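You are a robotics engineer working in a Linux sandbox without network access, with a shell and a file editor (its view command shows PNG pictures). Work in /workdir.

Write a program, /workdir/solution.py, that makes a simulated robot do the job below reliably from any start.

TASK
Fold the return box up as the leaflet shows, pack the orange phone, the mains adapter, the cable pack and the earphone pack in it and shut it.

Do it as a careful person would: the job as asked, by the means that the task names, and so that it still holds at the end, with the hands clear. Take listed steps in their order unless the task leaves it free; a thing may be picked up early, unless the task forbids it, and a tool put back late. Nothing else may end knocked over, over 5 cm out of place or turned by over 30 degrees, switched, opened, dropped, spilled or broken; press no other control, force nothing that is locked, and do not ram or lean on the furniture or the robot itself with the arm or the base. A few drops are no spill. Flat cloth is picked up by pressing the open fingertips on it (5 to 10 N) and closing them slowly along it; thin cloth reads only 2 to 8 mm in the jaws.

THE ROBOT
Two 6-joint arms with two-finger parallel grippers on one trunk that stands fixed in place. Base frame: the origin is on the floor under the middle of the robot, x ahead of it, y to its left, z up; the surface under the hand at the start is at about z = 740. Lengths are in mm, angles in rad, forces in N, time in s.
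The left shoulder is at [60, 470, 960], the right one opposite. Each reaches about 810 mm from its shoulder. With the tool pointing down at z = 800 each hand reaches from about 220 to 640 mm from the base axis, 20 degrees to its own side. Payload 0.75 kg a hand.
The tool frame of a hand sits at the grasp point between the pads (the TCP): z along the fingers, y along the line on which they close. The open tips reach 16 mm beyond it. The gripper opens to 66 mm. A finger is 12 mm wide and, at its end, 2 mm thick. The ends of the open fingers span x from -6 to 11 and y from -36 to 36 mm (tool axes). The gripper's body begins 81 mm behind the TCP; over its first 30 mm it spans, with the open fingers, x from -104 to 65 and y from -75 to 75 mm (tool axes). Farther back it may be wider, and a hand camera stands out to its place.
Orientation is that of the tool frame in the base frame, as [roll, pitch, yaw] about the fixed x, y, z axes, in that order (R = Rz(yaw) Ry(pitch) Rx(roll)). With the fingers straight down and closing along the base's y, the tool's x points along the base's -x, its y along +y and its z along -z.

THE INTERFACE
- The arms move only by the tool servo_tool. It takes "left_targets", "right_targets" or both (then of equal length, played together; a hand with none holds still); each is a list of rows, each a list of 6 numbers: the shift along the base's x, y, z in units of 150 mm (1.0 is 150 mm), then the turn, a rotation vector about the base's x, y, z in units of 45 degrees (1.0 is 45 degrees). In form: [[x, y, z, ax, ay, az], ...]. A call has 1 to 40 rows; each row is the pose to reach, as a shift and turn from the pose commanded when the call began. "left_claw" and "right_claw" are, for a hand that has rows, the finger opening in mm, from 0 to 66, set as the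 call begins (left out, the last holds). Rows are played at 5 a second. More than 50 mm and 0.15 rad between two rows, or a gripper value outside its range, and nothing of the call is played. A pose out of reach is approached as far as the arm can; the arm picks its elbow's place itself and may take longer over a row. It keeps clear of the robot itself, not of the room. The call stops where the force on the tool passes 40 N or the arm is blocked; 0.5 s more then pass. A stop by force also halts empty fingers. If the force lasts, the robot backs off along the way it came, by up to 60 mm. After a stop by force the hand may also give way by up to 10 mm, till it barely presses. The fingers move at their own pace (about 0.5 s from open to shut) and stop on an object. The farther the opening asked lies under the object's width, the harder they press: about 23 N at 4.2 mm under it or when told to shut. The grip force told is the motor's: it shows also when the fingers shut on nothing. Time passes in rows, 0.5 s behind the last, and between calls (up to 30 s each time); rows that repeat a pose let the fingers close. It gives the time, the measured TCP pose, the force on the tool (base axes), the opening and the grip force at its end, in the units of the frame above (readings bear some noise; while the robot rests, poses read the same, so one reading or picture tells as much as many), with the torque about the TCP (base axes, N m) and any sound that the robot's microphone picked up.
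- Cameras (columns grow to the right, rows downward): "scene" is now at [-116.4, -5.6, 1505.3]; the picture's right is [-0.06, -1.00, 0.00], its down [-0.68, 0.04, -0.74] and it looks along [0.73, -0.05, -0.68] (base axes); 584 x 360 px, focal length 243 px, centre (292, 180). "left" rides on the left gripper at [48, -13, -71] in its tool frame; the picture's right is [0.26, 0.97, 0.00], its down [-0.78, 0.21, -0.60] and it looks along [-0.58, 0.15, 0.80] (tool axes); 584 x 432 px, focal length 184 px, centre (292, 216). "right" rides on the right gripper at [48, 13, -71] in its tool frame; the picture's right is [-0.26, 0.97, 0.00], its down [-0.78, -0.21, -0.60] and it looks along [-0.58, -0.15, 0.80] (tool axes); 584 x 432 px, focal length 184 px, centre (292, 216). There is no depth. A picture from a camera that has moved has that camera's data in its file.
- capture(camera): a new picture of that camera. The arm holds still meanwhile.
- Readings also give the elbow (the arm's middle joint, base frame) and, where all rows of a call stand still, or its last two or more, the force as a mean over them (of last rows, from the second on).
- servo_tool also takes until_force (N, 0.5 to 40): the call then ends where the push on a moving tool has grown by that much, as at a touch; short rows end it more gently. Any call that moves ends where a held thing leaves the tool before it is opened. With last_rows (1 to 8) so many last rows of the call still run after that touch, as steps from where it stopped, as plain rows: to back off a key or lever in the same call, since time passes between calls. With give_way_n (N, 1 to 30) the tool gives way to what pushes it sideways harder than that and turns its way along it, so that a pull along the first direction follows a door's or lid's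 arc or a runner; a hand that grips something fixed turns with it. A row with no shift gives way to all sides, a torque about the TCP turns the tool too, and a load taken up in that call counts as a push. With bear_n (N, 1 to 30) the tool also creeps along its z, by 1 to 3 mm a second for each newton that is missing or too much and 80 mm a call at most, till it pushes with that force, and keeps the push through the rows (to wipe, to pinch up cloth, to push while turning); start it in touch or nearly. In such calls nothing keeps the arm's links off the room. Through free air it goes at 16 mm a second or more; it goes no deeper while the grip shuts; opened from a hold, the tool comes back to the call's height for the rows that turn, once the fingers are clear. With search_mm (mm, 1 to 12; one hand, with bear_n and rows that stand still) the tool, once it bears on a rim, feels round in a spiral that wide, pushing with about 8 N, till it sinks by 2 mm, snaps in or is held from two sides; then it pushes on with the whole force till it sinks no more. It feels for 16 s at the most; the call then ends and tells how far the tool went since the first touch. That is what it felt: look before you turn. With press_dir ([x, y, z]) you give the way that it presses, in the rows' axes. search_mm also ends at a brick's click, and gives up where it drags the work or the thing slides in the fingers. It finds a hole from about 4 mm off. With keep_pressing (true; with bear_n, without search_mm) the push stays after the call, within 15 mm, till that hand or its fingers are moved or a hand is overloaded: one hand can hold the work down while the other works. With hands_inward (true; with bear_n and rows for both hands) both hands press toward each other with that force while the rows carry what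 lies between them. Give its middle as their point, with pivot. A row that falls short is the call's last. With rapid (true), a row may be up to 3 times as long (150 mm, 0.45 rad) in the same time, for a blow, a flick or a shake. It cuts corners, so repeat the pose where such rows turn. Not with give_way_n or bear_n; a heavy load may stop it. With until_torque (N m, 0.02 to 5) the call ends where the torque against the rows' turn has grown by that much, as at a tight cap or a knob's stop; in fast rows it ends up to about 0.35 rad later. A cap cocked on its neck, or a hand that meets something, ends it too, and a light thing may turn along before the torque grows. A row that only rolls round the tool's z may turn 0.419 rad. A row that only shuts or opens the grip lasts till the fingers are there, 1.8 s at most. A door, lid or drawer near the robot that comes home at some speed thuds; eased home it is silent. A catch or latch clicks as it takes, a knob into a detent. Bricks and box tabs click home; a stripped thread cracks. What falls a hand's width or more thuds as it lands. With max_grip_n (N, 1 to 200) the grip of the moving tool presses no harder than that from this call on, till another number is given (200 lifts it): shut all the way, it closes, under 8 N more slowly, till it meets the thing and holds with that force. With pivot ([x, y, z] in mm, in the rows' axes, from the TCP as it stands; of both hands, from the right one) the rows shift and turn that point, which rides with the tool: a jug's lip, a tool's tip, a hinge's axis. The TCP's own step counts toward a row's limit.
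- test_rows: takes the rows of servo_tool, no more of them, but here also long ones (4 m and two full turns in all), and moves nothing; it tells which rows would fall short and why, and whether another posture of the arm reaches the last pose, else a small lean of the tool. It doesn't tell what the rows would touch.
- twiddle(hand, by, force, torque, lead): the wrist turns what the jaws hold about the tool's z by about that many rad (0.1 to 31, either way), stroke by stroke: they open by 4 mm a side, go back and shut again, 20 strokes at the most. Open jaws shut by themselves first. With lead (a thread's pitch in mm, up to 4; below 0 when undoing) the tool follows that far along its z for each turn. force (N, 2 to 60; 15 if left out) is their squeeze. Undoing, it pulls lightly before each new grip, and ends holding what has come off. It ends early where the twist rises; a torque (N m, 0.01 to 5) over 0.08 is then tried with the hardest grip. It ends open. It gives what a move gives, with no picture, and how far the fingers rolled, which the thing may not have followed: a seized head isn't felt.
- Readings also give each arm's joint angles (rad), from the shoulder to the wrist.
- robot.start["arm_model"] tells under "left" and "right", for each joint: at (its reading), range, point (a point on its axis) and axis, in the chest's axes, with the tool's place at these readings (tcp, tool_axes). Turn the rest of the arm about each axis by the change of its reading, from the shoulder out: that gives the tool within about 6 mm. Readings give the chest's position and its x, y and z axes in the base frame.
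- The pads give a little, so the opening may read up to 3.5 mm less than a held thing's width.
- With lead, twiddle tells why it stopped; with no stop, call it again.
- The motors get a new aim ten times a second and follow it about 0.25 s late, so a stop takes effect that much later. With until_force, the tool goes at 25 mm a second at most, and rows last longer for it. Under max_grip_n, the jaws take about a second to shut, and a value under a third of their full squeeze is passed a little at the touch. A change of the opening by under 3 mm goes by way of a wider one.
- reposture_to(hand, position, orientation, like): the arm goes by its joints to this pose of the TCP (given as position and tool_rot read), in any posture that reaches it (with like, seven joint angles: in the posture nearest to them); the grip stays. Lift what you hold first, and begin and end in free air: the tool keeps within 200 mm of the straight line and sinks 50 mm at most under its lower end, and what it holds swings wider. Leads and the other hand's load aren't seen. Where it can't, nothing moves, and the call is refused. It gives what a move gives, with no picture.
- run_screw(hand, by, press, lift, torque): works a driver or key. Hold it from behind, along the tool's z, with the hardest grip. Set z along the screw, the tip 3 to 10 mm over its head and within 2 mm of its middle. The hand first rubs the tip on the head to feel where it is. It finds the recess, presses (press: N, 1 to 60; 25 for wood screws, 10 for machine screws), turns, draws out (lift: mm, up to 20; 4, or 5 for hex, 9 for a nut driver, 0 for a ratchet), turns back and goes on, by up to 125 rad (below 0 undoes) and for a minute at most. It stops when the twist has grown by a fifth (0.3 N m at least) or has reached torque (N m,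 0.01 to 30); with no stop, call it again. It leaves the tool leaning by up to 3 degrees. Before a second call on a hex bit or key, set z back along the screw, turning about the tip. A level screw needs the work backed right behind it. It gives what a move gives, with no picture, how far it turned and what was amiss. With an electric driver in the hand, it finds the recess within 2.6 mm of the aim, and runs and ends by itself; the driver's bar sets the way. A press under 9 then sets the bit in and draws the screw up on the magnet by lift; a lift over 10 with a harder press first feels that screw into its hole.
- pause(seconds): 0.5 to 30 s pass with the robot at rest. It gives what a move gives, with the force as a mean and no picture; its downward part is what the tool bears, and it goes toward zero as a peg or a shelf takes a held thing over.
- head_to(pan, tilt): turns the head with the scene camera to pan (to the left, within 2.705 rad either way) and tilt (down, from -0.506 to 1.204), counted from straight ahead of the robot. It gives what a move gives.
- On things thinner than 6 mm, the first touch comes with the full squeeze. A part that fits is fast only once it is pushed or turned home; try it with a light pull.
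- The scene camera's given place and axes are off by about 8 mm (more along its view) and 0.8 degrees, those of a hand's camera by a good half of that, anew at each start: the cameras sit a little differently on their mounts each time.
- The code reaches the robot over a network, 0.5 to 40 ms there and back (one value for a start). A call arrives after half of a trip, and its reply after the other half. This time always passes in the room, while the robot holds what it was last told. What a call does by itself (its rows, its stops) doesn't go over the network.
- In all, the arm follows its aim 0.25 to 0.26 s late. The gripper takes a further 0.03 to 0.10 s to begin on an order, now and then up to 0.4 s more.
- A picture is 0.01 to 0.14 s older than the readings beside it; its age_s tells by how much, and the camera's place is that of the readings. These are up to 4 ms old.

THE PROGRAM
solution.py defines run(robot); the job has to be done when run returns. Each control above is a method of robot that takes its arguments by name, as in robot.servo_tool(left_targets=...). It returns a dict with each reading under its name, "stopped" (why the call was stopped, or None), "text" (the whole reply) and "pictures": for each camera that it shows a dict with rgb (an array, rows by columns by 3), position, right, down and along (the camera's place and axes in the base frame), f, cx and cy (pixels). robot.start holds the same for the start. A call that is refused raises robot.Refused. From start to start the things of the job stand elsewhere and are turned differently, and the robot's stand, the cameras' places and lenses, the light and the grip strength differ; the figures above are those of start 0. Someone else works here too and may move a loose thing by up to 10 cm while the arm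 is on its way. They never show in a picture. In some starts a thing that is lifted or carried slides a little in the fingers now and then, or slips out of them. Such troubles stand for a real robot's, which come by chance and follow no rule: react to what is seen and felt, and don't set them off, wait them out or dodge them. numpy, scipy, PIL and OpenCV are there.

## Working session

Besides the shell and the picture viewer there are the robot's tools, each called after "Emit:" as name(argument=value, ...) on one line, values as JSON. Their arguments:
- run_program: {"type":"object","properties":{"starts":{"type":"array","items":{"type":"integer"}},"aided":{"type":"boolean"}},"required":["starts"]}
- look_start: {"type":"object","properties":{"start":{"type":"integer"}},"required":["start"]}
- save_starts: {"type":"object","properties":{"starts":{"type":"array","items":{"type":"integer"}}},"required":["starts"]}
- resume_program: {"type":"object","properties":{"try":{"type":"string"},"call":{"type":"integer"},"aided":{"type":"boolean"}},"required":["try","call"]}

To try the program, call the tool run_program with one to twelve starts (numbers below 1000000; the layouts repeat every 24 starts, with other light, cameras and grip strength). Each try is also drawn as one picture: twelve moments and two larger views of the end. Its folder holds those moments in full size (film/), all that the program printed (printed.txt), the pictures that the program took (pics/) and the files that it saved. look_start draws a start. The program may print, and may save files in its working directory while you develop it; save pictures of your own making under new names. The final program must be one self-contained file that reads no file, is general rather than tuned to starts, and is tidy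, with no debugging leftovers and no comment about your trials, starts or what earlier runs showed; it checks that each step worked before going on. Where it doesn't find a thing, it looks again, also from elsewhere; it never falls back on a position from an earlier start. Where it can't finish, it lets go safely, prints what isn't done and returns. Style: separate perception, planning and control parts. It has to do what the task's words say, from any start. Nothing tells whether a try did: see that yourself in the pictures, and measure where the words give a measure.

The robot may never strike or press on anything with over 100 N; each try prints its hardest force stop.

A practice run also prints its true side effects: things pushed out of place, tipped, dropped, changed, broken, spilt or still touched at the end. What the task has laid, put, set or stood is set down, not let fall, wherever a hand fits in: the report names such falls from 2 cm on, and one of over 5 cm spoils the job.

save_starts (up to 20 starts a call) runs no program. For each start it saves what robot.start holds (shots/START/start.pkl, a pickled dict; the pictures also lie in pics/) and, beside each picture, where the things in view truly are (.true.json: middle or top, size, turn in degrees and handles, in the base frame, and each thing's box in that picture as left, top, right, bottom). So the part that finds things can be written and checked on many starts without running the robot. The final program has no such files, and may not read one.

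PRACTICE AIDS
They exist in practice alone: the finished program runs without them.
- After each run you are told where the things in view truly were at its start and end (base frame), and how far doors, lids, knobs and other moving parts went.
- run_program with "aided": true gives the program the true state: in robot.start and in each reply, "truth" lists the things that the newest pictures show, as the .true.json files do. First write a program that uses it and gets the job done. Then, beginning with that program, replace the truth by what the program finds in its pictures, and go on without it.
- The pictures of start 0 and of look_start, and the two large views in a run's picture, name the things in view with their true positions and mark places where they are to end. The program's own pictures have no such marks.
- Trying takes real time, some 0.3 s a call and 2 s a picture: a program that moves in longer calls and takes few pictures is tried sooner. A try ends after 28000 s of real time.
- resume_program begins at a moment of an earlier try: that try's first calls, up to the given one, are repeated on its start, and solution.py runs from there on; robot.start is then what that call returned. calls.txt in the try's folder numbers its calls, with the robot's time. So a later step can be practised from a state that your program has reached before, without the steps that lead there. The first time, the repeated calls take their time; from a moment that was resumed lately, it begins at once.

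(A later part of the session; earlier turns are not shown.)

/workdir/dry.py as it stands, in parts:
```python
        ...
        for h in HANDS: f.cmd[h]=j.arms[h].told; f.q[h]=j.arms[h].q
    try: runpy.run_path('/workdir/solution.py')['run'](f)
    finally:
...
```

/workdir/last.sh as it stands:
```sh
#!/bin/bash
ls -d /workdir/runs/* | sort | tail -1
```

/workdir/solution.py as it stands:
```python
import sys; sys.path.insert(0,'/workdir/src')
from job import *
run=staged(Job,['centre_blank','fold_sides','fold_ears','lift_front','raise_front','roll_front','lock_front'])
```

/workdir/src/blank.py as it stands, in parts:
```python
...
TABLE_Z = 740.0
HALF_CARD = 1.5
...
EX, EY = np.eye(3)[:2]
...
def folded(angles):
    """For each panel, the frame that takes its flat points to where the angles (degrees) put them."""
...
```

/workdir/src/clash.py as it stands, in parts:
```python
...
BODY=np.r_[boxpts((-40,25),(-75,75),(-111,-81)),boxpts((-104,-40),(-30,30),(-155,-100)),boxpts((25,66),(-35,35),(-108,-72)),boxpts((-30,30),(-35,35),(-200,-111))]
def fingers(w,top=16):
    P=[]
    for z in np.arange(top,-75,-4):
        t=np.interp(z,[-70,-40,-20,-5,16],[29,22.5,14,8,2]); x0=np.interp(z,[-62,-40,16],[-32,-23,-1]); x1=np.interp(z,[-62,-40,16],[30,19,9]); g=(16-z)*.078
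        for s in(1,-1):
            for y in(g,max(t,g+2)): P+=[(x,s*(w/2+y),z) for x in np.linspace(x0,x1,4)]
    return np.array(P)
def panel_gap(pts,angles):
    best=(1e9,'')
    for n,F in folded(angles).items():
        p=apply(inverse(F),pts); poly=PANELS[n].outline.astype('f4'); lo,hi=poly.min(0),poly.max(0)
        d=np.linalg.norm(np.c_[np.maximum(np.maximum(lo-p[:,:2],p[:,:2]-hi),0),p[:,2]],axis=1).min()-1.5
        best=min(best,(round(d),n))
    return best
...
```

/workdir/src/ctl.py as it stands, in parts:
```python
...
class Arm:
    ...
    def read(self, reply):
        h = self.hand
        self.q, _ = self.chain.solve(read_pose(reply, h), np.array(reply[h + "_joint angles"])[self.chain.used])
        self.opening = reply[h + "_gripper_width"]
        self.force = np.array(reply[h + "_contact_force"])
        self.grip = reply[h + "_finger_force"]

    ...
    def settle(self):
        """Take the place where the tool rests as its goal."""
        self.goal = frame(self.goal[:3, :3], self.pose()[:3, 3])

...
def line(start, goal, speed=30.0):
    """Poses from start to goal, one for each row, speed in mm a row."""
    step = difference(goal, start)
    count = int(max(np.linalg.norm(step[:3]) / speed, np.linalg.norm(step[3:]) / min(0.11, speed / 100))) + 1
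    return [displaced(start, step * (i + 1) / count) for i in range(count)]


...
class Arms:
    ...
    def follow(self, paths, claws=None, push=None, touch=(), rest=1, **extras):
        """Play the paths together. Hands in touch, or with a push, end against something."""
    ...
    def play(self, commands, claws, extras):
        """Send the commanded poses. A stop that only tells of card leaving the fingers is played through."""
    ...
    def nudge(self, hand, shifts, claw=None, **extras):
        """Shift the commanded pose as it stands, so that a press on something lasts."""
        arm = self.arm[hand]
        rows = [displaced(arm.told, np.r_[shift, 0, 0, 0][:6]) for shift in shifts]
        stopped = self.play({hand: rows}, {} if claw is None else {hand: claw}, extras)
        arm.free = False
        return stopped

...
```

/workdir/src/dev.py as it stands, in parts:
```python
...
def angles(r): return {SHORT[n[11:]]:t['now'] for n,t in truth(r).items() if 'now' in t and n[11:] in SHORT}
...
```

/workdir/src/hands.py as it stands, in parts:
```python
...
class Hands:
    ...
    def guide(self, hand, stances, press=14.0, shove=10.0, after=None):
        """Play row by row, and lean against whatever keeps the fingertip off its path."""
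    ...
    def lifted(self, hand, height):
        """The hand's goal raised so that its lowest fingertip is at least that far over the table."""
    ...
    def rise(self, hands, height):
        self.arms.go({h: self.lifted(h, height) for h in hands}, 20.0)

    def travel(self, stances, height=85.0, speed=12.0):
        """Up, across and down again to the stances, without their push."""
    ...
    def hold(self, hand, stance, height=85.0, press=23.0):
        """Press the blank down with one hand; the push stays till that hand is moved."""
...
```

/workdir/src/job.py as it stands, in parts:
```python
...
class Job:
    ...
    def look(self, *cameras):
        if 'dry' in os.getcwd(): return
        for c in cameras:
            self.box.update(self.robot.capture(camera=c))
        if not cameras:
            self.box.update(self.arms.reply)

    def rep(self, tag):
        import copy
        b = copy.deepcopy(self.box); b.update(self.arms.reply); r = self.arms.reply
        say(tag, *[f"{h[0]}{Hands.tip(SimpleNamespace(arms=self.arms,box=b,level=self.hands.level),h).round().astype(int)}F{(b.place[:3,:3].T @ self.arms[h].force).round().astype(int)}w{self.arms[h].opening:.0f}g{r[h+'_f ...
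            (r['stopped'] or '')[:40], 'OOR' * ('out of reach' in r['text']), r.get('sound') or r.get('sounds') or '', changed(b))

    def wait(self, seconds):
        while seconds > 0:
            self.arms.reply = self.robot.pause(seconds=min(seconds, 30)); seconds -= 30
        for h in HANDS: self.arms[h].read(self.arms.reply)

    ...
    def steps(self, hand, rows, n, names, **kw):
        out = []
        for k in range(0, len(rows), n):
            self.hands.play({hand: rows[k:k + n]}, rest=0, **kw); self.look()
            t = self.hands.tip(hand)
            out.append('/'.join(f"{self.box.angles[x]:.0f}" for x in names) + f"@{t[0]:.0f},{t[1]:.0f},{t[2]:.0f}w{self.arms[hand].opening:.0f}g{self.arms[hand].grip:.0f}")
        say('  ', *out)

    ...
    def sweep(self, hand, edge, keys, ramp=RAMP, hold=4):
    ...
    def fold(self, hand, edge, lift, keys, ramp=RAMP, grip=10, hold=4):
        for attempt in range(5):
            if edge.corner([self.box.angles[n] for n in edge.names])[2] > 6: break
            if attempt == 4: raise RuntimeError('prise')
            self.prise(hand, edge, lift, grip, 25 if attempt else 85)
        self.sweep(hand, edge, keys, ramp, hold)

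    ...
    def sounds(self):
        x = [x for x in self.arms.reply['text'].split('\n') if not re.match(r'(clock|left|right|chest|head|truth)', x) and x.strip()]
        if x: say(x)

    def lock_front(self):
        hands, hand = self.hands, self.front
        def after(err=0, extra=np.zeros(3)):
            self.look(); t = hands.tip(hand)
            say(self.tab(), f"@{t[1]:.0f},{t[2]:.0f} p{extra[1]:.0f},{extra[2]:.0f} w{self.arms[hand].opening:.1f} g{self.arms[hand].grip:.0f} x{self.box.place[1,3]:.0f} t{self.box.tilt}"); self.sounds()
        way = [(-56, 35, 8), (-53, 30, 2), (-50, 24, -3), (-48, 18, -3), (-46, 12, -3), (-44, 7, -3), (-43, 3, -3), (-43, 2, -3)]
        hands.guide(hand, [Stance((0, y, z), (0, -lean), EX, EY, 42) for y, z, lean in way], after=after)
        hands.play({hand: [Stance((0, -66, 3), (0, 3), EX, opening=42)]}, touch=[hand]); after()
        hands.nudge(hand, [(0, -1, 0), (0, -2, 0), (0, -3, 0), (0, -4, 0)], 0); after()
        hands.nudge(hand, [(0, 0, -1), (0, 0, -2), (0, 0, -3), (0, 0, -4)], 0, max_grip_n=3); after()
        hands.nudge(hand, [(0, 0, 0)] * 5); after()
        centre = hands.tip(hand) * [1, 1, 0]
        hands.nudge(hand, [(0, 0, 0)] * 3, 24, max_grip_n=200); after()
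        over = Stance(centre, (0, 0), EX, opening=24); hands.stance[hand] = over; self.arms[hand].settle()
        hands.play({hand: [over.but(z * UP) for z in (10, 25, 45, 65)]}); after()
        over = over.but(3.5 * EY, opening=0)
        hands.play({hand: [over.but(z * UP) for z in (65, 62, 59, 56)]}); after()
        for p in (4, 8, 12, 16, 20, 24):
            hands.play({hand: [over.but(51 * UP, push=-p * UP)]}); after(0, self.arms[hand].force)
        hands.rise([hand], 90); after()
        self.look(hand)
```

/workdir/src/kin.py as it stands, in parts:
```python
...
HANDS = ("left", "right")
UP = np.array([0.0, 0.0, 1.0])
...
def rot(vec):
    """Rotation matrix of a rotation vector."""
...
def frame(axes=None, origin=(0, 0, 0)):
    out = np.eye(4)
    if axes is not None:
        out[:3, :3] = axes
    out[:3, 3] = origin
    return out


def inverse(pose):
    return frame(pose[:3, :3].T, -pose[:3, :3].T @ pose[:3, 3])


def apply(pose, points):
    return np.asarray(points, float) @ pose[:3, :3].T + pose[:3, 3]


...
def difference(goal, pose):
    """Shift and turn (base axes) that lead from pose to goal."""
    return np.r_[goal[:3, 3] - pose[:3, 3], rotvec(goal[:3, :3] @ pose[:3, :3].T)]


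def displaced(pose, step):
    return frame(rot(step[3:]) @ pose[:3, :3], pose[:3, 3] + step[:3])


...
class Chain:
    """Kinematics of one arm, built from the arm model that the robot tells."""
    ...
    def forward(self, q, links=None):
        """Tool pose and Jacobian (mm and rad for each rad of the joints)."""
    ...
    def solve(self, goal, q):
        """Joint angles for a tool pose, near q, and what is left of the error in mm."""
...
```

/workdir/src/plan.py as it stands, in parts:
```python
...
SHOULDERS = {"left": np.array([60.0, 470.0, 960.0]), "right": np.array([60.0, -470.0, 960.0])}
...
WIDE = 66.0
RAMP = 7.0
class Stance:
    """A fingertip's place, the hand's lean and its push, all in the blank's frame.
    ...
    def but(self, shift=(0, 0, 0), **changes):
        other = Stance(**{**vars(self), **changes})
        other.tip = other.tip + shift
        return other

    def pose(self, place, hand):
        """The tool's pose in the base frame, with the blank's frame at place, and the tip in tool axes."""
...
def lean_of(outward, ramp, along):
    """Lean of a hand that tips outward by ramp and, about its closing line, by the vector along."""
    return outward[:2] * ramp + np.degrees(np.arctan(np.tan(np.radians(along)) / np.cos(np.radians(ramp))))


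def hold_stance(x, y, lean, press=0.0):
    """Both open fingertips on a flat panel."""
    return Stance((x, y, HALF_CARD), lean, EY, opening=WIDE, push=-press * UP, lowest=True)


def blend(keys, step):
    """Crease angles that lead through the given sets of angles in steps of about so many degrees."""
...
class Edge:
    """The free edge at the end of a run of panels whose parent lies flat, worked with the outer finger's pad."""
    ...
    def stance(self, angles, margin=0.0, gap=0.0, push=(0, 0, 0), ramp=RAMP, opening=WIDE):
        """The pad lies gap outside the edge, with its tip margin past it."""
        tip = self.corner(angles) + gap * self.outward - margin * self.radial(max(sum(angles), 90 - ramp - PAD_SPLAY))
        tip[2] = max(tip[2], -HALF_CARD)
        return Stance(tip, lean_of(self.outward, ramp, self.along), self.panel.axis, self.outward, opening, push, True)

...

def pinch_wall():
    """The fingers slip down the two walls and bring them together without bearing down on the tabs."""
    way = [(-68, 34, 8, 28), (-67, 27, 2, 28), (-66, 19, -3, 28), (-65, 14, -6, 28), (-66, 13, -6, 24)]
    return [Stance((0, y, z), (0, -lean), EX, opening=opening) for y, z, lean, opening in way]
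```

Emit:
resume_program(try="053_start0", call=265, aided=true)

```text
start 0: the program ran to its end; ended at 393 s after 23 calls; force stops 0; side effects: rb box is still touched; picture: runs/057_start0/film.png
truly, at the start (base frame, mm): return box middle [408.0, 26.0, 741.0], turned 165.0 degrees; orange phone middle [404.0, 377.0, 748.0], turned 114.0 degrees; return box inside top [408.0, 24.0, 743.0], turned 165.0 degrees; mains adapter middle [635.0, 276.0, 751.0], turned 11.0 degrees; cable pack middle [383.0, -351.0, 750.0], turned -24.0 degrees; earphone pack middle [629.0, -350.0, 749.0], turned 174.0 degrees; return box right front ear middle [314.0, 154.0, 741.0], turned to -0.0 degrees (shut 90.0, open 0.0); return box right side middle [288.0, 57.0, 741.0], turned to 0.0 degrees (shut 90.0, open 0.0); return box front wall middle [433.0, 122.0, 741.0], turned to -0.0 degrees (shut 90.0, open 0.0); return box wall top middle [440.0, 149.0, 741.0], turned to -0.0 degrees (shut 90.0, open 0.0); return box inner wall middle [447.0, 175.0, 741.0], turned to -0.0 degrees (shut 90.0, open 0.0); return box lid middle [359.0, -160.0, 741.0], turned to -0.0 degrees (shut 90.0, open 0.0); return box right lid wing middle [249.0, -134.0, 741.0], turned to 0.0 degrees (shut 90.0, open 0.0); return box lid flap middle [337.0, -246.0, 741.0], turned to 0.0 degrees (shut 90.0, open 0.0); return box right back ear middle [264.0, -38.0, 741.0], turned to 0.0 degrees (shut 90.0, open 0.0); return box back wall middle [383.0, -70.0, 741.0], turned to -0.0 degrees (shut 90.0, open 0.0)
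truly, at the end (base frame, mm): return box middle [386.0, -2.0, 741.0], turned 178.0 degrees; orange phone middle [404.0, 377.0, 748.0], turned 114.0 degrees; return box inside top [386.0, -3.0, 743.0], turned 178.0 degrees; mains adapter middle [635.0, 276.0, 751.0], turned 11.0 degrees; cable pack middle [383.0, -351.0, 750.0], turned -24.0 degrees; earphone pack middle [629.0, -350.0, 749.0], turned 174.0 degrees; return box back wall middle [382.0, -100.0, 742.0], turned to 0.2 degrees (shut 90.0, open 0.0); return box wall top middle [388.0, 69.0, 791.0], turned to 84.9 degrees (shut 90.0, open 0.0); return box left back ear middle [455.0, -79.0, 766.0], turned to 81.4 degrees (shut 90.0, open 0.0); return box right back ear middle [311.0, -75.0, 766.0], turned to 78.8 degrees (shut 90.0, open 0.0); return box inner wall middle [388.0, 65.0, 767.0], turned to 94.2 degrees (shut 90.0, open 0.0); return box front wall middle [389.0, 73.0, 766.0], turned to 89.4 degrees (shut 90.0, open 0.0); return box left side middle [485.0, -5.0, 766.0], turned to 88.9 degrees (shut 90.0, open 0.0); return box right side middle [286.0, 2.0, 766.0], turned to 88.9 degrees (shut 90.0, open 0.0); return box lid middle [379.0, -194.0, 742.0], turned to -0.2 degrees (shut 90.0, open 0.0); return box left lid wing middle [492.0, -201.0, 742.0], turned to 0.3 degrees (shut 90.0, open 0.0)
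truly, parts that move: return box right front ear turns from 90 (shut) to 0 (open) degrees: -0 at the start, -0 to -0 on the way, -0 at the end; return box right side turns from 90 (shut) to 0 (open) degrees: 0 at the start, 0 to 90.3 on the way, 88.9 at the end; return box front wall turns from 90 (shut) to 0 (open) degrees: -0 at the start, -0 to 90.3 on the way, 89.4 at the end; return box wall top turns from 90 (shut) to 0 (open) degrees: -0 at the start, -0 to 98 on the way, 84.9 at the end; return box inner wall turns from 90 (shut) to 0 (open) degrees: -0 at the start, -0 to 109.8 on the way, 94.2 at the end; return box lid turns from 90 (shut) to 0 (open) degrees: -0 at the start, -0.2 to -0 on the way, -0.2 at the end; return box right lid wing turns from 90 (shut) to 0 (open) degrees: 0 at the start, 0 to 0 on the way, 0 at the end; return box lid flap turns from 90 (shut) to 0 (open) degrees: 0 at the start, 0 to 0 on the way, 0 at the end
```

```bash
cd /workdir; tail -n +9 $(./last.sh)/out.txt
```

```text
88/96/52 T-41.2,7.1 @-63,3 p0,0 w42.6 g2 x-1 t0
90/70/110 T-67.5,1.8 @-70,3 p0,0 w8.6 g23 x-2 t0
90/73/107 T-67.5,1.5 @-70,3 p0,0 w9.3 g4 x-2 t0
90/74/107 T-67.5,1.5 @-70,3 p0,0 w9.3 g4 x-2 t0
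90/76/103 T-66.3,1.3 @-71,3 p0,0 w24.3 g0 x-2 t0
90/77/102 T-66.2,1.2 @-72,66 p0,0 w24.3 g0 x-2 t0
90/77/102 T-66.2,1.2 @-66,56 p0,0 w0.0 g17 x-2 t0
90/80/99 T-66.2,0.8 @-67,49 p1,7 w0.0 g17 x-2 t0
90/80/99 T-66.2,0.7 @-67,49 p-0,8 w0.0 g17 x-2 t0
['heard: click, click']
90/80/99 T-66.3,0.7 @-67,49 p-2,13 w0.0 g17 x-2 t0
90/81/98 T-66.2,0.7 @-67,49 p-3,14 w0.0 g17 x-2 t0
90/83/96 T-66.3,0.4 @-67,49 p-4,17 w0.0 g17 x-2 t0
89/85/94 T-66.3,0.2 @-67,48 p-1,17 w0.0 g17 x-2 t0
89/85/94 T-66.3,0.2 @-68,92 p0,0 w0.0 g17 x-2 t0
== lock_front call 288 clock 392.9 out [386 -2 177.8] FW89 WT85 IW94 NS89 NFE89? NBE79 FS89 FFE90 FBE81
```

```bash
cd /workdir; python - <<'E'
import json,numpy as np
names=['orange phone','mains adapter','cable pack','earphone pack']
for n in range(24):
    T={}
    for c in('scene','left','right'):
        for t in json.load(open(f'shots/{n}/pics/000_{c}.true.json'))['things']: T.setdefault(t['name'],t)
    b=T['return box']; s=f"{n:2d} box {b['centre'][0]:.0f},{b['centre'][1]:.0f},{b['yaw']:.0f} |"
    for k in names:
        t=T.get(k)
        if not t: s+=' none |'; continue
        x,y=t['centre'][:2]; sy=470*np.sign(y); d=np.hypot(x-60,y-sy); az=np.degrees(np.arctan2(y-sy,x-60))
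        long=t['yaw']+(90 if t['size'][1]>t['size'][0] else 0)
        s+=f" {x:.0f},{y:.0f} d{d:.0f} a{(long-az+90)%180-90:.0f} |"
    print(s,[k for k in T if k not in names and 'return box' not in k])
print([T[k] for k in names])
E
```

```text
 0 box 408,26,165 | 404,377 d356 a39 | 635,276 d607 a-60 | 383,-351 d344 a-44 | 629,-350 d582 a-18 | []
 1 box 438,-87,-173 | 667,241 d649 a-30 | 539,178 d561 a-26 | 467,-457 d407 a-33 | 649,-421 d591 a-75 | ['black plug', 'blue plug']
 2 box 424,-20,157 | 545,337 d503 a-36 | 375,270 d373 a76 | 552,-274 d530 a-79 | 559,-388 d506 a-88 | []
 3 box 344,-84,-160 | 356,212 d393 a-23 | 561,155 d592 a47 | 587,-398 d532 a80 | 478,-458 d418 a-11 | []
 4 box 424,-19,152 | 578,271 d555 a-42 | 377,377 d330 a59 | 654,-306 d616 a41 | 296,-370 d256 a69 | []
 5 box 401,-59,153 | 586,188 d597 a-66 | 451,285 d433 a-24 | 618,-329 d576 a-20 | 430,-397 d377 a3 | []
 6 box 398,-26,178 | 581,311 d545 a-69 | 299,193 d366 a-45 | 422,-422 d365 a88 | 636,-383 d583 a-32 | []
 7 box 410,-88,-159 | 437,151 d494 a30 | 333,254 d348 a74 | 516,-447 d457 a42 | 283,-414 d230 a-80 | []
 8 box 417,-26,156 | 483,309 d453 a84 | 345,265 d351 a18 | 506,-360 d459 a71 | 560,-199 d569 a61 | []
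 9 box 463,-105,2 | 497,301 d469 a-31 | 315,342 d285 a69 | 650,-376 d597 a24 | 321,-376 d277 a-65 | []
10 box 422,-56,148 | 400,316 d373 a-17 | 358,210 d395 a77 | 611,-361 d562 a59 | 437,-398 d384 a-24 | []
11 box 390,17,173 | 579,305 d545 a52 | 341,317 d320 a-42 | 651,-335 d606 a-71 | 342,-376 d297 a37 | []
12 box 412,15,176 | 540,376 d489 a-43 | 314,347 d282 a80 | 347,-368 d305 a75 | 602,-343 d557 a37 | []
13 box 395,4,150 | 442,344 d402 a-65 | 312,338 d284 a-6 | 646,-347 d599 a64 | 334,-354 d298 a74 | []
14 box 466,14,176 | 505,328 d467 a52 | 366,284 d358 a39 | 621,-261 d599 a53 | 500,-359 d454 a16 | []
15 box 398,-25,9 | 464,307 d436 a20 | 344,356 d306 a28 | 437,-404 d383 a-16 | 316,-311 d301 a-15 | []
16 box 431,-62,-168 | 480,218 d490 a39 | 717,221 d703 a59 | 409,-435 d351 a-50 | 313,-386 d267 a-52 | []
17 box 438,-52,-179 | 459,386 d408 a-78 | 450,195 d477 a-28 | 666,-358 d616 a66 | 326,-403 d274 a-68 | []
18 box 423,3,168 | 430,389 d379 a33 | 307,276 d314 a0 | 585,-371 d534 a89 | 308,-388 d261 a-22 | []
19 box 325,61,173 | 591,261 d571 a-49 | 424,353 d382 a44 | 494,-326 d457 a-15 | 362,-357 d322 a55 | []
20 box 442,39,161 | 564,306 d530 a14 | 460,331 d423 a82 | 509,-316 d475 a88 | 332,-357 d295 a36 | []
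21 box 417,4,179 | 276,238 d317 a-43 | 376,264 d377 a-12 | 525,-358 d478 a-20 | 333,-378 d288 a-54 | []
22 box 428,-48,-150 | 551,345 d507 a53 | 338,221 d373 a66 | 332,-282 d331 a-34 | 309,-377 d266 a19 | []
23 box 398,44,-154 | 528,344 d485 a39 | 370,308 d350 a-55 | 354,-345 d319 a-67 | 519,-359 d472 a66 | []
[{'name': 'orange phone', 'centre': [528.0, 344.0, 748.0], 'size': [46.0, 108.0, 16.0], 'yaw': 114.0, 'tilt': 0, 'foot_top_z': [740.0, 756.0], 'box': [196, 177, 213, 199]}, {'name': 'mains adapter', 'centre': [370.0, 308.0, 751.0], 'size': [38.0, 50.0, 22.0], 'yaw': 7.0, 'tilt': 0, 'foot_top_z': [740.0, 762.0], 'box': [196, 213, 212, 225]}, {'name': 'cable pack', 'centre': [354.0, -345.0, 750.0], 'size': [70.0, 46.0, 20.0], 'yaw': 136.0, 'tilt': 0, 'foot_top_z': [740.0, 760.0], 'box': [366, 207, 387, 228]}, {'name': 'earphone pack', 'centre': [519.0, -359.0, 749.0], 'size': [62.0, 44.0, 19.0], 'yaw': 80.0, 'tilt': 0, 'foot_top_z': [740.0, 759.0], 'box': [361, 179, 377, 191]}]
```

```bash
cd /workdir; python - <<'E'
s=open('src/plan.py').read()
i=s.index('def pinch_wall():')
s=s[:i]+'''def reach_behind():
    """The inner fingertip slides down the inner wall to the base, just beyond the wall's lower edge."""
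    way = [(-56, 35, 8), (-53, 30, 2), (-50, 24, -3), (-48, 18, -3), (-46, 12, -3), (-44, 7, -3), (-43, 3, -3)]
    return [Stance((0, y, z), (0, -lean), EX, EY, 42.0) for y, z, lean in way]


def wall_grip(opening=34.0):
    """The fingers astride the finished front wall, which serves as a handle."""
    return Stance((0, -70.5, 24), (5, 0), EX, opening=opening)


def lid_point(back, lid, x, along, depth=-HALF_CARD):
    """A point so far along the lid from its hinge, and so deep under its middle plane."""
    return apply(folded({"back wall": back, "lid": lid})["lid"], [x, 123 + along, depth])


def push_lid(keys, x=0.0, along=122.0, lean=44.0):
    """Shut fingers push the lid's back through the given angles of the back wall and the lid."""
    return [Stance(lid_point(b, l, x, along, -5.0), (0, lean), EY) for b, l in blend(keys, 7.0)]


def straddle(back, lid, inward, along=105.0, ramp=22.0, lean=40.0):
    """One fingertip on the lid, the other outside the far wing, which it pushes inward by so many mm."""
    x = -96 + WIDE * np.cos(np.radians(ramp)) + inward
    return Stance(lid_point(back, lid, x, along), lean_of(-EX, ramp, np.array([0, lean])), EY, EX, WIDE)


def tuck_wing(lid, inward, along=100.0, depth=26.0):
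    """Shut fingers on the near wing's outer face."""
    return Stance(lid_point(90, lid, 98 - inward, along, depth), (42, -10), EY)


def tuck_flap(lid, inward, depth=20.0):
    """Shut fingers on the flap's outer face."""
    return Stance(lid_point(90, lid, 0, 143 - inward, depth), (0, -44), EY)
'''
open('src/plan.py','w').write(s)

s=open('src/job.py').read()
i=s.index("    def lock_front(self):")
s=s[:i]+'''    def lock_front(self):
        hands, hand = self.hands, self.front
        hands.guide(hand, reach_behind())
        hands.play({hand: [Stance((0, -66, 3), (0, 3), EX, opening=42)]}, touch=[hand])
        hands.nudge(hand, [(0, -1, 0), (0, -2, 0), (0, -3, 0), (0, -4, 0)], 0); self.look(); self.rep('pinched')
        hands.nudge(hand, [(0, 0, -1), (0, 0, -2), (0, 0, -3)] + [(0, 0, -4)] * 4, 0, max_grip_n=3)
        centre = hands.tip(hand) * [1, 1, 0]
        hands.nudge(hand, [(0, 0, 0)] * 3, 24, max_grip_n=200)
        over = Stance(centre, (0, 0), EX, opening=24); hands.stance[hand] = over; self.arms[hand].settle()
        hands.play({hand: [over.but(z * UP) for z in (10, 25, 45, 65)]})
        over = over.but(3.5 * EY, opening=0)
        hands.play({hand: [over.but(z * UP) for z in (65, 62, 59, 56)] + [over.but(51 * UP, push=-p * UP) for p in (4, 8, 12, 16, 20, 24)]}); self.sounds()
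        hands.rise(HANDS, 90); self.look('scene')

    def spot(self, x, y, yaw=0.0):
        """A place for the box; y and yaw count toward the front's side."""
        sign = 1 if self.front == 'left' else -1
        return frame(rot(UP * np.radians(-yaw * sign)) @ np.diag([-1.0, -sign, 1]), [x, sign * y, TABLE_Z + HALF_CARD])

    def slide_box(self, goal, let_go=True):
        hands, hand, start = self.hands, self.front, self.box.place
        hands.travel({hand: wall_grip()})
        hands.play({hand: [wall_grip(0)]}, rest=3, touch=[hand])
        step = difference(goal, start)
        count = int((np.linalg.norm(step[:3]) + 200 * abs(step[5])) / 12) + 1
        path = [displaced(wall_grip(0).pose(displaced(start, step * (k + 1) / count), hand)[0], np.r_[hands.level[hand] * UP, 0, 0, 0]) for k in range(count)]
        self.arms.follow({hand: path}, touch=[hand]); self.look()
        if 'dry' in os.getcwd(): self.box.place = goal
        self.rep('slid')
        if let_go: self.let_wall_go()

    def let_wall_go(self):
        self.hands.nudge(self.front, [(0, 0, 0)] * 3, 34); self.hands.stance[self.front] = wall_grip()
        self.hands.rise([self.front], 90); self.look()

    def to_lid(self):
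        self.hands.travel({self.back: Stance((60, 200, 110), (0, 20), EY)})
        self.slide_box(self.spot(405, 130)); self.look('scene')

    def crease_wings(self):
        hands = self.hands
        hands.hold(self.front, hold_stance(0, 165, (0, -32))); self.look()
        self.fold(self.back, Edge(["near wing"], 0 * EY, (0, 25)), [34], [[131]])
        self.fold(self.back, Edge(["far wing"], 5 * EY, (0, 30)), [34], [[131]])
        hands.rise(HANDS, 70); self.look('scene')

    def crease_flap(self):
        hands = self.hands
        hands.travel({self.back: Stance((0, 290, 90), (10, 7), EX)})
        hands.hold(self.front, hold_stance(0, 150, (0, -35))); self.look()
        self.fold(self.back, Edge(["flap"], 0 * EY, (10, 0), 24), [34], [[131]], 25)
        hands.rise(HANDS, 90); self.look('scene')

    def raise_back(self):
        hands, hand = self.hands, self.back
        hands.travel({hand: Stance((0, 400, 110), (10, 7), EX)})
        self.slide_box(self.spot(385, 0, 15), False)
        def on_flap(back, opening):
            place = folded({"back wall": back, "flap": 82})["flap"]
            return Stance(apply(place, [0, 279, 0]), (8, 10 - 0.9 * back), EX, opening=opening)
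        hands.travel({hand: on_flap(0, 30)})
        hands.play({hand: [on_flap(0, 0)] * 4 + [on_flap(b, 0) for b in range(5, 56, 5)] + [on_flap(55, 0)] * 15}, touch=[hand]); self.look(); self.rep('lifted')
        hands.play({hand: [on_flap(b, 0) for b in range(50, 29, -5)] + [on_flap(30, 40)] * 3}, touch=[hand]); self.look(); self.rep('open')
        hands.go({hand: on_flap(30, 40).but((0, -18, 55))}); self.look(); self.rep('off')
        rows = push_lid([(15, 0), (90, 0), (90, 10)])
        hands.travel({hand: rows[0].but((0, 60, 0))}, 185); self.look(); self.rep('behind')
        self.steps(hand, rows, 3, ['back wall', 'lid', 'flap'], touch=[hand]); self.wait(4)
        hands.play({hand: rows[:3:-1]}, touch=[hand]); hands.go({hand: rows[4].but((0, 60, 0))})
        self.let_wall_go(); self.look('scene')

    def pack(self):
        hands = self.hands
        spots = {'orange phone': (30, 37), 'mains adapter': (-57, 37), 'cable pack': (38, -21), 'earphone pack': (-42, -21)}
        for name, (x, y) in spots.items():
            t = self.box.items[name]; hand = 'left' if t['centre'][1] > 0 else 'right'
            yaw = np.radians(t['yaw'] + 90 * (t['size'][1] > t['size'][0])); width = min(t['size'][:2])
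            if np.array([np.cos(yaw), np.sin(yaw)]) @ (SHOULDERS[hand][:2] - t['centre'][:2]) < 0: yaw += np.pi
            place = frame(rot(UP * yaw), [*t['centre'][:2], TABLE_Z])
            grip = Stance((0, 0, 5), (15, 0), EX, opening=WIDE)
            arm = self.arms[hand]; other = HANDS[hand == 'left']
            down = displaced(grip.pose(place, hand)[0], np.r_[hands.level[hand] * UP, 0, 0, 0]); over = displaced(down, np.r_[250 * UP, 0, 0, 0])
            up = hands.lifted(hand, 250)
            self.arms.follow({hand: line(arm.goal, up) + line(up, over) + line(over, displaced(down, np.r_[40 * UP, 0, 0, 0]))}, {hand: WIDE}); self.arms.go({hand: down}, 12)
            self.arms.follow({hand: []}, {hand: 0}, rest=3, touch=[hand]); f0 = arm.force
            hands.stance[hand] = grip.but(opening=0); self.arms.go({hand: over})
            put = Stance((x, y, 7.5), (15, 0), EX)
            hands.travel({hand: put.but(15 * UP)}, 250 if hand == self.back else 110, 25); hands.go({hand: put}, 5, touch=[hand]); self.look(); self.rep(name)
            hands.play({hand: [put.but(opening=width + 6)]}, rest=2, touch=[hand]); hands.rise([hand], 250)
            self.arms.go({hand: over}); self.look('scene'); say(apply(inverse(self.box.place), self.box.items[name]['centre']), self.box.items[name]['yaw'], self.box.items[name]['tilt'])

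    def bring_lid(self):
        hands, hand = self.hands, self.back
        keys = blend([(35, 0), (90, 0), (90, 36)], 7)
        rows = [straddle(b, l, -16, np.interp(b + l, [90, 120], [125, 105]), np.interp(b + l, [80, 120], [0, 22]), 44) for b, l in keys]
        hands.travel({hand: rows[0].but((0, 60, 0)), self.front: tuck_wing(36, -60)}, 240)
        self.steps(hand, rows, 2, ['back wall', 'lid', 'far wing'], touch=[hand]); self.look('scene'); self.rep('over')

    def shut(self):
        hands, f, b = self.hands, self.front, self.back
        names = ['back wall', 'lid', 'near wing', 'far wing', 'flap']
        def both(rf, rb):
            hands.play({f: rf, b: rb}, rest=0, touch=HANDS); self.look(); self.sounds()
            say('/'.join(f"{self.box.angles[x]:.0f}" for x in names), hands.tip(f).round(), hands.tip(b).round(), self.box.place[:2, 3].round(), round(self.box.yaw), self.box.tilt)
        both([tuck_wing(36, i) for i in (-40, -25, -16)], [straddle(90, 36, -16)])
        for i in (-8, 0, 5): both([tuck_wing(36, i)] * 2, [straddle(90, 36, i)] * 2)
        self.look('scene')
        for l in (42, 48, 54, 60, 66): both([tuck_wing(l, 5)] * 2, [straddle(90, l, 5)] * 2)
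        both([tuck_wing(66, i) for i in (-5, -20, -40)], [straddle(90, 66, i, ramp=r, lean=35) for i, r in ((-5, 20), (-10, 14), (-10, 8))])
        hands.go({f: Stance((100, -130, 90), (20, -30), EY)}); hands.go({f: tuck_flap(66, -25)})
        top = lambda l: straddle(90, l, -10, ramp=8, lean=35)
        for i in (-10, 0, 6, 10): both([tuck_flap(66, i)] * 2, [top(66)])
        self.look('scene')
        for l in (70, 74, 77, 80): both([tuck_flap(l, 10, min(20, (90 - l) * 2.4 - 10))] * 2, [top(l)] * 2)
        both([tuck_flap(80, i, 5) for i in (0, -15, -40)], [top(80)])
        for l in (84, 88, 91, 94, 97): both([tuck_flap(80, -40, 5)], [top(l)] * 2)
        hands.rise(HANDS, 150); self.wait(5); self.look('scene', f, b); self.rep('end')
'''
open('src/job.py','w').write(s)
s=open('solution.py').read().replace("'lock_front']","'lock_front','to_lid','crease_wings','crease_flap','raise_back','pack','bring_lid','shut']")
open('solution.py','w').write(s)
E
python dry.py 0; grep -v '^==' /tmp/dry/out.txt | tail -8 | cut -c1-200
```

```text
resume at call 265
call 4 gap 29 ['lock_front']
call 5 gap 29 ['lock_front']
call 6 gap 26 ['lock_front']
call 7 gap 25 ['lock_front']
call 8 gap 27 ['lock_front']
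call 9 gap 28 ['lock_front']
call 37 gap 21 ['crease_wings', 'fold', 'prise']
call 38 gap 13 ['crease_wings', 'fold', 'prise']
call 39 gap 9 ['crease_wings', 'fold', 'prise']
call 40 gap 10 ['crease_wings', 'fold', 'prise']
call 41 gap 10 ['crease_wings', 'fold', 'prise']
call 42 gap 11 ['crease_wings', 'fold', 'prise']
call 43 gap 10 ['crease_wings', 'fold', 'prise']
call 44 gap 10 ['crease_wings', 'fold', 'prise']
call 45 gap 10 ['crease_wings', 'fold', 'prise']
call 46 gap 10 ['crease_wings', 'fold', 'prise']
call 47 gap 10 ['crease_wings', 'fold', 'prise']
call 48 gap 9 ['crease_wings', 'fold', 'prise']
call 49 gap 9 ['crease_wings', 'fold', 'prise']
call 50 gap 9 ['crease_wings', 'fold', 'prise']
call 51 gap 9 ['crease_wings', 'fold', 'prise']
call 52 gap 11 ['crease_wings', 'fold', 'prise']
call 53 gap 9 ['crease_wings', 'fold', 'prise']
call 54 gap 20 ['crease_wings', 'fold', 'prise', 'steps']
call 55 gap 18 ['crease_wings', 'fold', 'prise', 'steps']
call 56 gap 16 ['crease_wings', 'fold', 'prise', 'steps']
call 57 gap 15 ['crease_wings', 'fold', 'prise', 'steps']
call 58 gap 13 ['crease_wings', 'fold', 'prise', 'steps']
call 59 gap 13 ['crease_wings', 'fold', 'prise']
call 60 gap 3 ['crease_wings', 'fold', 'prise']
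call 61 gap 1 ['crease_wings', 'fold', 'prise']
call 62 gap 4 ['crease_wings', 'fold', 'sweep']
call 63 gap 2 ['crease_wings', 'fold', 'sweep']
call 64 gap 1 ['crease_wings', 'fold', 'sweep']
call 65 gap 2 ['crease_wings', 'fold', 'sweep']
call 66 gap 2 ['crease_wings', 'fold', 'prise']
call 82 gap 24 ['crease_wings', 'fold', 'prise']
call 86 gap 2 ['crease_wings', 'fold', 'sweep']
call 87 gap 4 ['crease_wings', 'fold', 'sweep']
call 127 gap 29 ['crease_flap', 'fold', 'prise']
call 131 gap 26 ['crease_flap', 'fold', 'sweep']
left min [ 0.4 -0.1  0.6 -0.5  0.4 -1.6] max [1.1 1.  2.2 1.  1.6 1.3] last [ 0.4 -0.1  1.9 -0.2  1.2  0.9] minabs q4 0.36
right min [ 0.2 -0.4  0.9 -0.3  0.2 -2.8] max [1.  1.1 2.6 1.9 1.9 1.3] last [ 0.3 -0.   2.5  1.4  0.6 -2.2] minabs q4 0.18
167 calls
  File "/workdir/src/job.py", line 255, in pack
    self.arms.follow({hand: line(arm.goal, up) + line(up, over) + line(over, displaced(down, np.r_[40 * UP, 0, 0, 0]))}, {hand: WIDE}); self.arms.go({hand: down}, 12)
    ~~~~~~~~~~~~~~~~^^^^^^^^^^^^^^^^^^^^^^^^^^^^^^^^^^^^^^^^^^^^^^^^^^^^^^^^^^^^^^^^^^^^^^^^^^^^^^^^^^^^^^^^^^^^^^^^^^^^^^^^^^^^^^^^^^
  File "/workdir/src/ctl.py", line 139, in follow
    raise OutOfReach(f"{hand} hand at {pose[:3, 3].round()}")
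ctl.OutOfReach: left hand at [ 621.  282. 1012.]

failed l[ -5 -380 256]F[ 7 -7 18]w52g2 r[ 59 256 114]F[ 4 -7 19]w0g0    [385 -1 178]
```

```bash
cd /workdir; cat > src/opt.py <<'E'
from clash import *
from ctl import Arm
import pickle, itertools
from scipy.spatial import cKDTree
ST=pickle.load(open('/workdir/shots/0/start.pkl','rb')); CH={h:Chain(ST,h) for h in HANDS}
def spot(x,y,yaw=0,sign=1): return frame(rot(UP*np.radians(-yaw*sign))@np.diag([-1.,-sign,1]),[x,sign*y,741.5])
def ik(h,T):
    c=CH[h]; q=c.zero.copy(); T0=c.forward(q)[0]; s=difference(T,T0)
    for k in range(1,7): q,m=c.solve(displaced(T0,s*k/6),q)
    return q,m
def reach(h,T):
    """mm left before the arm is stretched, |q4|"""
    c=CH[h]; w=apply(T@inverse(c.tool),c.points[4]); L=np.linalg.norm(c.points[2]-c.points[1])+np.linalg.norm(c.points[4]-c.points[2])
    q,m=ik(h,T); return round(L-np.linalg.norm(w-[60,470*(1 if h=='left' else -1),c.points[1][2]])), round(q[4],2), m<1
def cloud(s,h,place,top=16):
    T=s.pose(place,h)[0]; return apply(inverse(place)@T,np.r_[BODY,fingers(s.opening,top)])
def gap(hold,hh,rows,wh,place):
    tree=cKDTree(cloud(hold,hh,place)); return round(min(tree.query(cloud(r,wh,place))[0].min() for r in rows))
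def pgap(s,h,place,angles,top=-4): 
    return panel_gap(cloud(s,h,place,top),angles)
def work(edge,top=131,ramp=RAMP): return [edge.stance([0],gap=5),edge.stance([30],opening=5),edge.stance([20],gap=14).but(15*UP)]+edge.sweep([[15],[top]],ramp)[::4]+edge.sweep([[15],[top]],ramp)[-1:]
BOXED={'near side':90,'far side':90,'near front ear':90,'far front ear':90,'near back ear':80,'far back ear':80,'front wall':90,'wall top':90,'inner wall':90}
E
cat > /tmp/o.py <<'E'
import sys; sys.path.insert(0,'/workdir/src')
from opt import *
P=spot(405,130)
for name,sh,al in (('near wing',25,40),('far wing',25,40),('near wing',10,44),('far wing',10,44)):
    rows=work(Edge([name],sh*EY,(0,al)))
    print(name,sh,al,[reach('right',r.pose(P,'right')[0]) for r in (rows[0],rows[-1])],min(pgap(r,'right',P,BOXED) for r in rows[:1]))
    for x,y,lx,ly in ((0,190,0,-44),(0,180,0,-40),(-30,190,0,-40),(30,190,0,-40),(-45,190,0,-35),(45,190,0,-35)):
        H=hold_stance(x,y,(lx,ly)); print('   ',x,y,lx,ly,gap(H,'left',rows,'right',P),pgap(H,'left',P,{**BOXED,'near wing':80*('far' in name)}),reach('left',H.pose(P,'left')[0]))
E
python /tmp/o.py
```

```text
near wing 25 40 [(271, np.float64(0.4), True), (228, np.float64(0.43), True)] (12, 'near wing')
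    0 190 0 -44 24 (7, 'far back ear') (85, np.float64(0.56), True)
    0 180 0 -40 29 (7, 'far back ear') (85, np.float64(0.57), True)
    -30 190 0 -40 21 (1, 'far back ear') (57, np.float64(0.66), True)
    30 190 0 -40 13 (1, 'near back ear') (96, np.float64(0.52), True)
    -45 190 0 -35 21 (6, 'far back ear') (36, np.float64(0.78), True)
    45 190 0 -35 7 (6, 'near back ear') (94, np.float64(0.53), True)
far wing 25 40 [(67, np.float64(0.94), True), (126, np.float64(0.81), True)] (12, 'far wing')
    0 190 0 -44 24 (7, 'far back ear') (85, np.float64(0.56), True)
    0 180 0 -40 29 (7, 'far back ear') (85, np.float64(0.57), True)
    -30 190 0 -40 13 (1, 'far back ear') (57, np.float64(0.66), True)
    30 190 0 -40 21 (1, 'near back ear') (96, np.float64(0.52), True)
    -45 190 0 -35 7 (6, 'far back ear') (36, np.float64(0.78), True)
    45 190 0 -35 21 (0, 'near wing') (94, np.float64(0.53), True)
near wing 10 44 [(267, np.float64(0.47), True), (224, np.float64(0.48), True)] (11, 'near wing')
    0 190 0 -44 11 (7, 'far back ear') (85, np.float64(0.56), True)
    0 180 0 -40 18 (7, 'far back ear') (85, np.float64(0.57), True)
    -30 190 0 -40 8 (1, 'far back ear') (57, np.float64(0.66), True)
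    30 190 0 -40 1 (1, 'near back ear') (96, np.float64(0.52), True)
    -45 190 0 -35 9 (6, 'far back ear') (36, np.float64(0.78), True)
    45 190 0 -35 2 (6, 'near back ear') (94, np.float64(0.53), True)
far wing 10 44 [(66, np.float64(0.93), True), (125, np.float64(0.81), True)] (11, 'far wing')
    0 190 0 -44 11 (7, 'far back ear') (85, np.float64(0.56), True)
    0 180 0 -40 18 (7, 'far back ear') (85, np.float64(0.57), True)
    -30 190 0 -40 1 (1, 'far back ear') (57, np.float64(0.66), True)
    30 190 0 -40 8 (1, 'near back ear') (96, np.float64(0.52), True)
    -45 190 0 -35 2 (6, 'far back ear') (36, np.float64(0.78), True)
    45 190 0 -35 9 (0, 'near wing') (94, np.float64(0.53), True)
```

```bash
cd /workdir; cat >> src/opt.py <<'E'
def search(rows,wh,P,angles,xs,ys,n=4,leans=(0,20,30,38,44),opening=WIDE):
    hh=HANDS[wh=='left']; tree=cKDTree(np.vstack([cloud(r,wh,P) for r in rows])); out=[]
    for x,y,l,kind in itertools.product(xs,ys,leans,range(4)):
        H=Stance((x,y,1.5),[(0,l),(0,-l),(l,0),(-l,0)][kind],EY if kind<2 else EX,opening=opening,lowest=True)
        g=round(tree.query(cloud(H,hh,P))[0].min())
        if g<20: continue
        p=pgap(H,hh,P,angles,-10)
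        if p[0]<10: continue
        r=reach(hh,H.pose(P,hh)[0])
        if r[0]>25 and r[2] and abs(r[1])>.25: out.append((min(g,45)+min(p[0],20)+min(r[0],50)/3,x,y,tuple(H.lean.tolist()),'YYXX'[kind],g,p,r[0],float(r[1])))
    for o in sorted(out,reverse=True)[:n]: print('   ',*o[1:])
E
cat > /tmp/o.py <<'E'
import sys; sys.path.insert(0,'/workdir/src')
from opt import *
P=spot(405,130)
for name,sh,al,wh in (('near wing',0,-25,'left'),('near wing',0,-35,'left'),('near wing',15,35,'right'),('far wing',15,35,'right'),('far wing',15,25,'right')):
    rows=work(Edge([name],sh*EY,(0,al)))
    print(name,sh,al,wh,[reach(wh,r.pose(P,wh)[0])[0] for r in (rows[0],rows[-1])],min(pgap(r,wh,P,BOXED,-30) for r in rows))
    s=1 if 'near' in name else -1
    search(rows,wh,P,{**BOXED,'near wing':80*(s<0)},[-s*k for k in (0,25,45,60)],(175,190,205,220))
rows=work(Edge(['flap'],0*EY,(10,0),24),ramp=25); print('flap')
search(rows,'right',P,{**BOXED,'near wing':80,'far wing':80},(-20,0,20),(150,165,180,195),6)
E
python /tmp/o.py
```

```text
near wing 0 -25 left [109, 77] (30, 'near back ear')
    -60 220 (0.0, 44.0) Y 32 (15, 'far wing') 133 0.71
    -45 220 (0.0, 44.0) Y 25 (15, 'lid') 146 0.68
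    -25 220 (0.0, 44.0) Y 22 (15, 'lid') 163 0.65
    -60 205 (0.0, 44.0) Y 20 (15, 'far wing') 126 0.7
near wing 0 -35 left [137, 104] (13, 'near back ear')
    -60 220 (0.0, 38.0) Y 32 (18, 'far wing') 126 0.68
    -60 220 (0.0, 44.0) Y 34 (15, 'far wing') 133 0.71
    -45 220 (0.0, 44.0) Y 26 (15, 'lid') 146 0.68
    -45 220 (0.0, 38.0) Y 23 (18, 'lid') 138 0.65
near wing 15 35 right [254, 212] (31, 'near wing')
far wing 15 35 right [55, 112] (31, 'far wing')
    25 175 (38.0, 0.0) X 20 (10, 'near wing') 54 0.96
far wing 15 25 right [36, 91] (36, 'far wing')
flap
```

```bash
cd /workdir; sed -i 's/if g<20: continue/if g<12: continue/; s/if p\[0\]<10: continue/if p[0]<6: continue/; s/out.append((min(g,45)+min(p\[0\],20)+min(r\[0\],50)\/3/out.append((min(g,40)+2*min(p[0],15)+min(r[0],50)\/3/' src/opt.py; cat > /tmp/o.py <<'E'
import sys; sys.path.insert(0,'/workdir/src')
from opt import *
for P in (spot(405,130),spot(385,150)):
  for ramp,op in ((25,24),(35,10)):
    e=Edge(['flap'],0*EY,(10,0),op); rows=work(e,ramp=ramp); print('flap',ramp,min(pgap(r,'right',P,BOXED,-30) for r in rows))
    search(rows,'right',P,{**BOXED,'near wing':80,'far wing':80},(0,),(140,150,165,180,195),4,(0,15,25,30,35,40,44))
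  for sh,al in ((15,35),(25,30),(0,44)):
    rows=work(Edge(['far wing'],sh*EY,(0,al))); print('far',sh,al)
    search(rows,'right',P,{**BOXED,'near wing':0},(0,25,45,60),(160,175,190,205),4)
E
python /tmp/o.py
```

```text
flap 25 (41, 'flap')
    0 165 (0.0, -44.0) Y 41 (7, 'far back ear') 103 0.55
    0 150 (0.0, -35.0) Y 30 (9, 'far back ear') 96 0.59
    0 165 (0.0, -40.0) Y 29 (9, 'far back ear') 96 0.56
    0 150 (0.0, -30.0) Y 16 (15, 'far back ear') 85 0.66
flap 35 (41, 'flap')
    0 165 (0.0, -44.0) Y 43 (7, 'far back ear') 103 0.55
    0 150 (0.0, -35.0) Y 33 (9, 'far back ear') 96 0.59
    0 165 (0.0, -40.0) Y 32 (9, 'far back ear') 96 0.56
    0 150 (0.0, -30.0) Y 19 (15, 'far back ear') 85 0.66
far 15 35
    60 190 (44.0, 0.0) X 44 (15, 'lid') 54 1.03
    60 175 (44.0, 0.0) X 48 (15, 'lid') 69 0.99
    60 160 (44.0, 0.0) X 55 (15, 'back wall') 83 0.95
    60 160 (38.0, 0.0) X 44 (18, 'back wall') 79 0.93
far 25 30
    60 190 (44.0, 0.0) X 43 (15, 'lid') 54 1.03
    60 175 (44.0, 0.0) X 48 (15, 'lid') 69 0.99
    60 160 (44.0, 0.0) X 55 (15, 'back wall') 83 0.95
    60 160 (38.0, 0.0) X 44 (18, 'back wall') 79 0.93
far 0 44
    60 190 (44.0, 0.0) X 45 (15, 'lid') 54 1.03
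    60 175 (44.0, 0.0) X 49 (15, 'lid') 69 0.99
    60 160 (44.0, 0.0) X 57 (15, 'back wall') 83 0.95
    60 160 (38.0, 0.0) X 46 (18, 'back wall') 79 0.93
flap 25 (41, 'flap')
    0 165 (0.0, -44.0) Y 41 (7, 'far back ear') 131 0.52
    0 150 (0.0, -35.0) Y 30 (9, 'far back ear') 124 0.53
    0 165 (0.0, -40.0) Y 29 (9, 'far back ear') 124 0.52
    0 150 (0.0, -30.0) Y 16 (15, 'far back ear') 113 0.58
flap 35 (41, 'flap')
    0 165 (0.0, -44.0) Y 43 (7, 'far back ear') 131 0.52
    0 150 (0.0, -35.0) Y 33 (9, 'far back ear') 124 0.53
    0 165 (0.0, -40.0) Y 32 (9, 'far back ear') 124 0.52
    0 150 (0.0, -30.0) Y 19 (15, 'far back ear') 113 0.58
far 15 35
    60 205 (44.0, 0.0) X 42 (15, 'lid') 64 1.02
    60 190 (44.0, 0.0) X 44 (15, 'lid') 79 0.99
    60 175 (44.0, 0.0) X 48 (15, 'lid') 93 0.95
    60 160 (44.0, 0.0) X 55 (15, 'back wall') 108 0.92
far 25 30
    60 205 (44.0, 0.0) X 42 (15, 'lid') 64 1.02
    60 190 (44.0, 0.0) X 43 (15, 'lid') 79 0.99
    60 175 (44.0, 0.0) X 48 (15, 'lid') 93 0.95
    60 160 (44.0, 0.0) X 55 (15, 'back wall') 108 0.92
far 0 44
    60 205 (44.0, 0.0) X 43 (15, 'lid') 64 1.02
    60 190 (44.0, 0.0) X 45 (15, 'lid') 79 0.99
    60 175 (44.0, 0.0) X 49 (15, 'lid') 93 0.95
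    60 160 (44.0, 0.0) X 57 (15, 'back wall') 108 0.92
```

```bash
cd /workdir; python - <<'E'
s=open('src/job.py').read()
i=s.index("    def crease_wings(self):"); j=s.index("    def raise_back(self):")
s=s[:i]+'''    def crease_wings(self):
        hands = self.hands
        hands.travel({self.front: Stance((136, 150, 100), (7, -30), EY)})
        hands.hold(self.back, hold_stance(-60, 220, (0, 42))); self.look()
        self.fold(self.front, Edge(["near wing"], 0 * EY, (0, -30)), [34], [[131]])
        hands.rise(HANDS, 70); self.look('scene')

    def crease_flap(self):
        hands = self.hands
        hands.travel({self.back: Stance((-136, 250, 90), (-7, 40), EY)})
        hands.hold(self.front, hold_stance(0, 172, (0, -43))); self.look()
        self.fold(self.back, Edge(["far wing"], 28 * EY, (0, 40)), [34], [[131]])
        hands.travel({self.back: Stance((-60, 330, 90), (0, 25), EX + EY)})
        self.fold(self.back, Edge(["flap"], 0 * EY, (10, 0), 24), [34], [[131]], 30)
        hands.rise(HANDS, 90); self.look('scene')

'''+s[j:]
s=s.replace("over = displaced(down, np.r_[250 * UP, 0, 0, 0])\n            up = hands.lifted(hand, 250)","over = displaced(down, np.r_[90 * UP, 0, 0, 0])\n            via = frame(over[:3, :3], [420, 330 * np.sign(t['centre'][1]), 960]); up = hands.lifted(hand, 200)")
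s=s.replace("line(arm.goal, up) + line(up, over) + line(over, displaced","line(arm.goal, up) + line(up, via) + line(via, over) + line(over, displaced")
s=s.replace("self.arms.go({hand: over})\n            put","self.arms.follow({hand: line(down, over) + line(over, via)})\n            put")
s=s.replace("250 if hand == self.back else 110","200 if hand == self.back else 110").replace("hands.rise([hand], 250)\n            self.arms.go({hand: over})","hands.rise([hand], 200)\n            self.arms.go({hand: via})")
open('src/job.py','w').write(s)
E
python dry.py 0 | grep -v lock_front; grep -v '^==' /tmp/dry/out.txt | tail -8 | cut -c1-200
```

```text
resume at call 265
call 64 gap 29 ['crease_wings', 'fold', 'sweep']
call 65 gap 25 ['crease_wings', 'fold', 'sweep']
call 129 gap 28 ['crease_flap', 'fold', 'prise']
call 133 gap 26 ['crease_flap', 'fold', 'sweep']
left min [ 0.3 -0.   0.7 -0.5  0.3 -1.9] max [1.1 1.1 2.2 1.3 1.4 1.3] last [ 0.3  0.   1.9  0.3  1.1 -1.2] minabs q4 0.3
right min [ 0.2 -0.4  1.1 -0.3  0.3 -2.8] max [1.  1.  2.6 1.9 1.9 1.3] last [ 0.3 -0.   2.5  1.4  0.6 -2.2] minabs q4 0.27
173 calls
  File "/workdir/src/hands.py", line 95, in travel
    self.arms.follow(paths, claws={h: s.opening for h, s in stances.items()})
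    ~~~~~~~~~~~~~~~~^^^^^^^^^^^^^^^^^^^^^^^^^^^^^^^^^^^^^^^^^^^^^^^^^^^^^^^^^
  File "/workdir/src/ctl.py", line 139, in follow
    raise OutOfReach(f"{hand} hand at {pose[:3, 3].round()}")
ctl.OutOfReach: left hand at [430. -50. 869.]

failed l[ -22 -331 205]F[ 7 -7 18]w0g2 r[ 60 256 114]F[ 4 -7 19]w0g0    [385 -1 178]
```

```bash
cd /workdir; sed -i "s/spots = {'orange phone': (30, 37), 'mains adapter': (-57, 37), 'cable pack': (38, -21), 'earphone pack': (-42, -21)}/spots = {'orange phone': (-27, -21), 'mains adapter': (58, -21), 'cable pack': (38, 37), 'earphone pack': (-40, 37)}/" src/job.py; python dry.py 0 | grep -v lock_front; grep -v '^==' /tmp/dry/out.txt | tail -4 | cut -c1-200
```

```text
resume at call 265
call 64 gap 29 ['crease_wings', 'fold', 'sweep']
call 65 gap 25 ['crease_wings', 'fold', 'sweep']
call 129 gap 28 ['crease_flap', 'fold', 'prise']
call 133 gap 26 ['crease_flap', 'fold', 'sweep']
left min [ 0.3 -0.2  0.7 -2.3 -1.  -1.9] max [1.5 1.1 2.3 1.3 1.4 1.4] last [ 0.5  0.4  1.6 -2.3 -1.   1.4] minabs q4 0.06
right min [ 0.1 -0.4  0.9 -0.5  0.3 -2.8] max [1.1 1.  2.6 1.9 1.9 1.6] last [ 0.7  0.7  1.1  0.6  0.9 -0.7] minabs q4 0.27
236 calls
0/-0/79/79/79 [  -1. -107.   82.] [-40. -30.  45.] [385.   0.] 178 0
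0/-0/79/79/79 [  -1. -107.   82.] [-40. -30.  40.] [385.   0.] 178 0
0/-0/79/79/79 [  -1. -107.   82.] [-40. -29.  34.] [385.   0.] 178 0
end l[ -25 -105 154]F[ 7 -7 18]w0g2 r[-47 -22 167]F[ 4 -7 19]w66g0    [385 -1 178]
```

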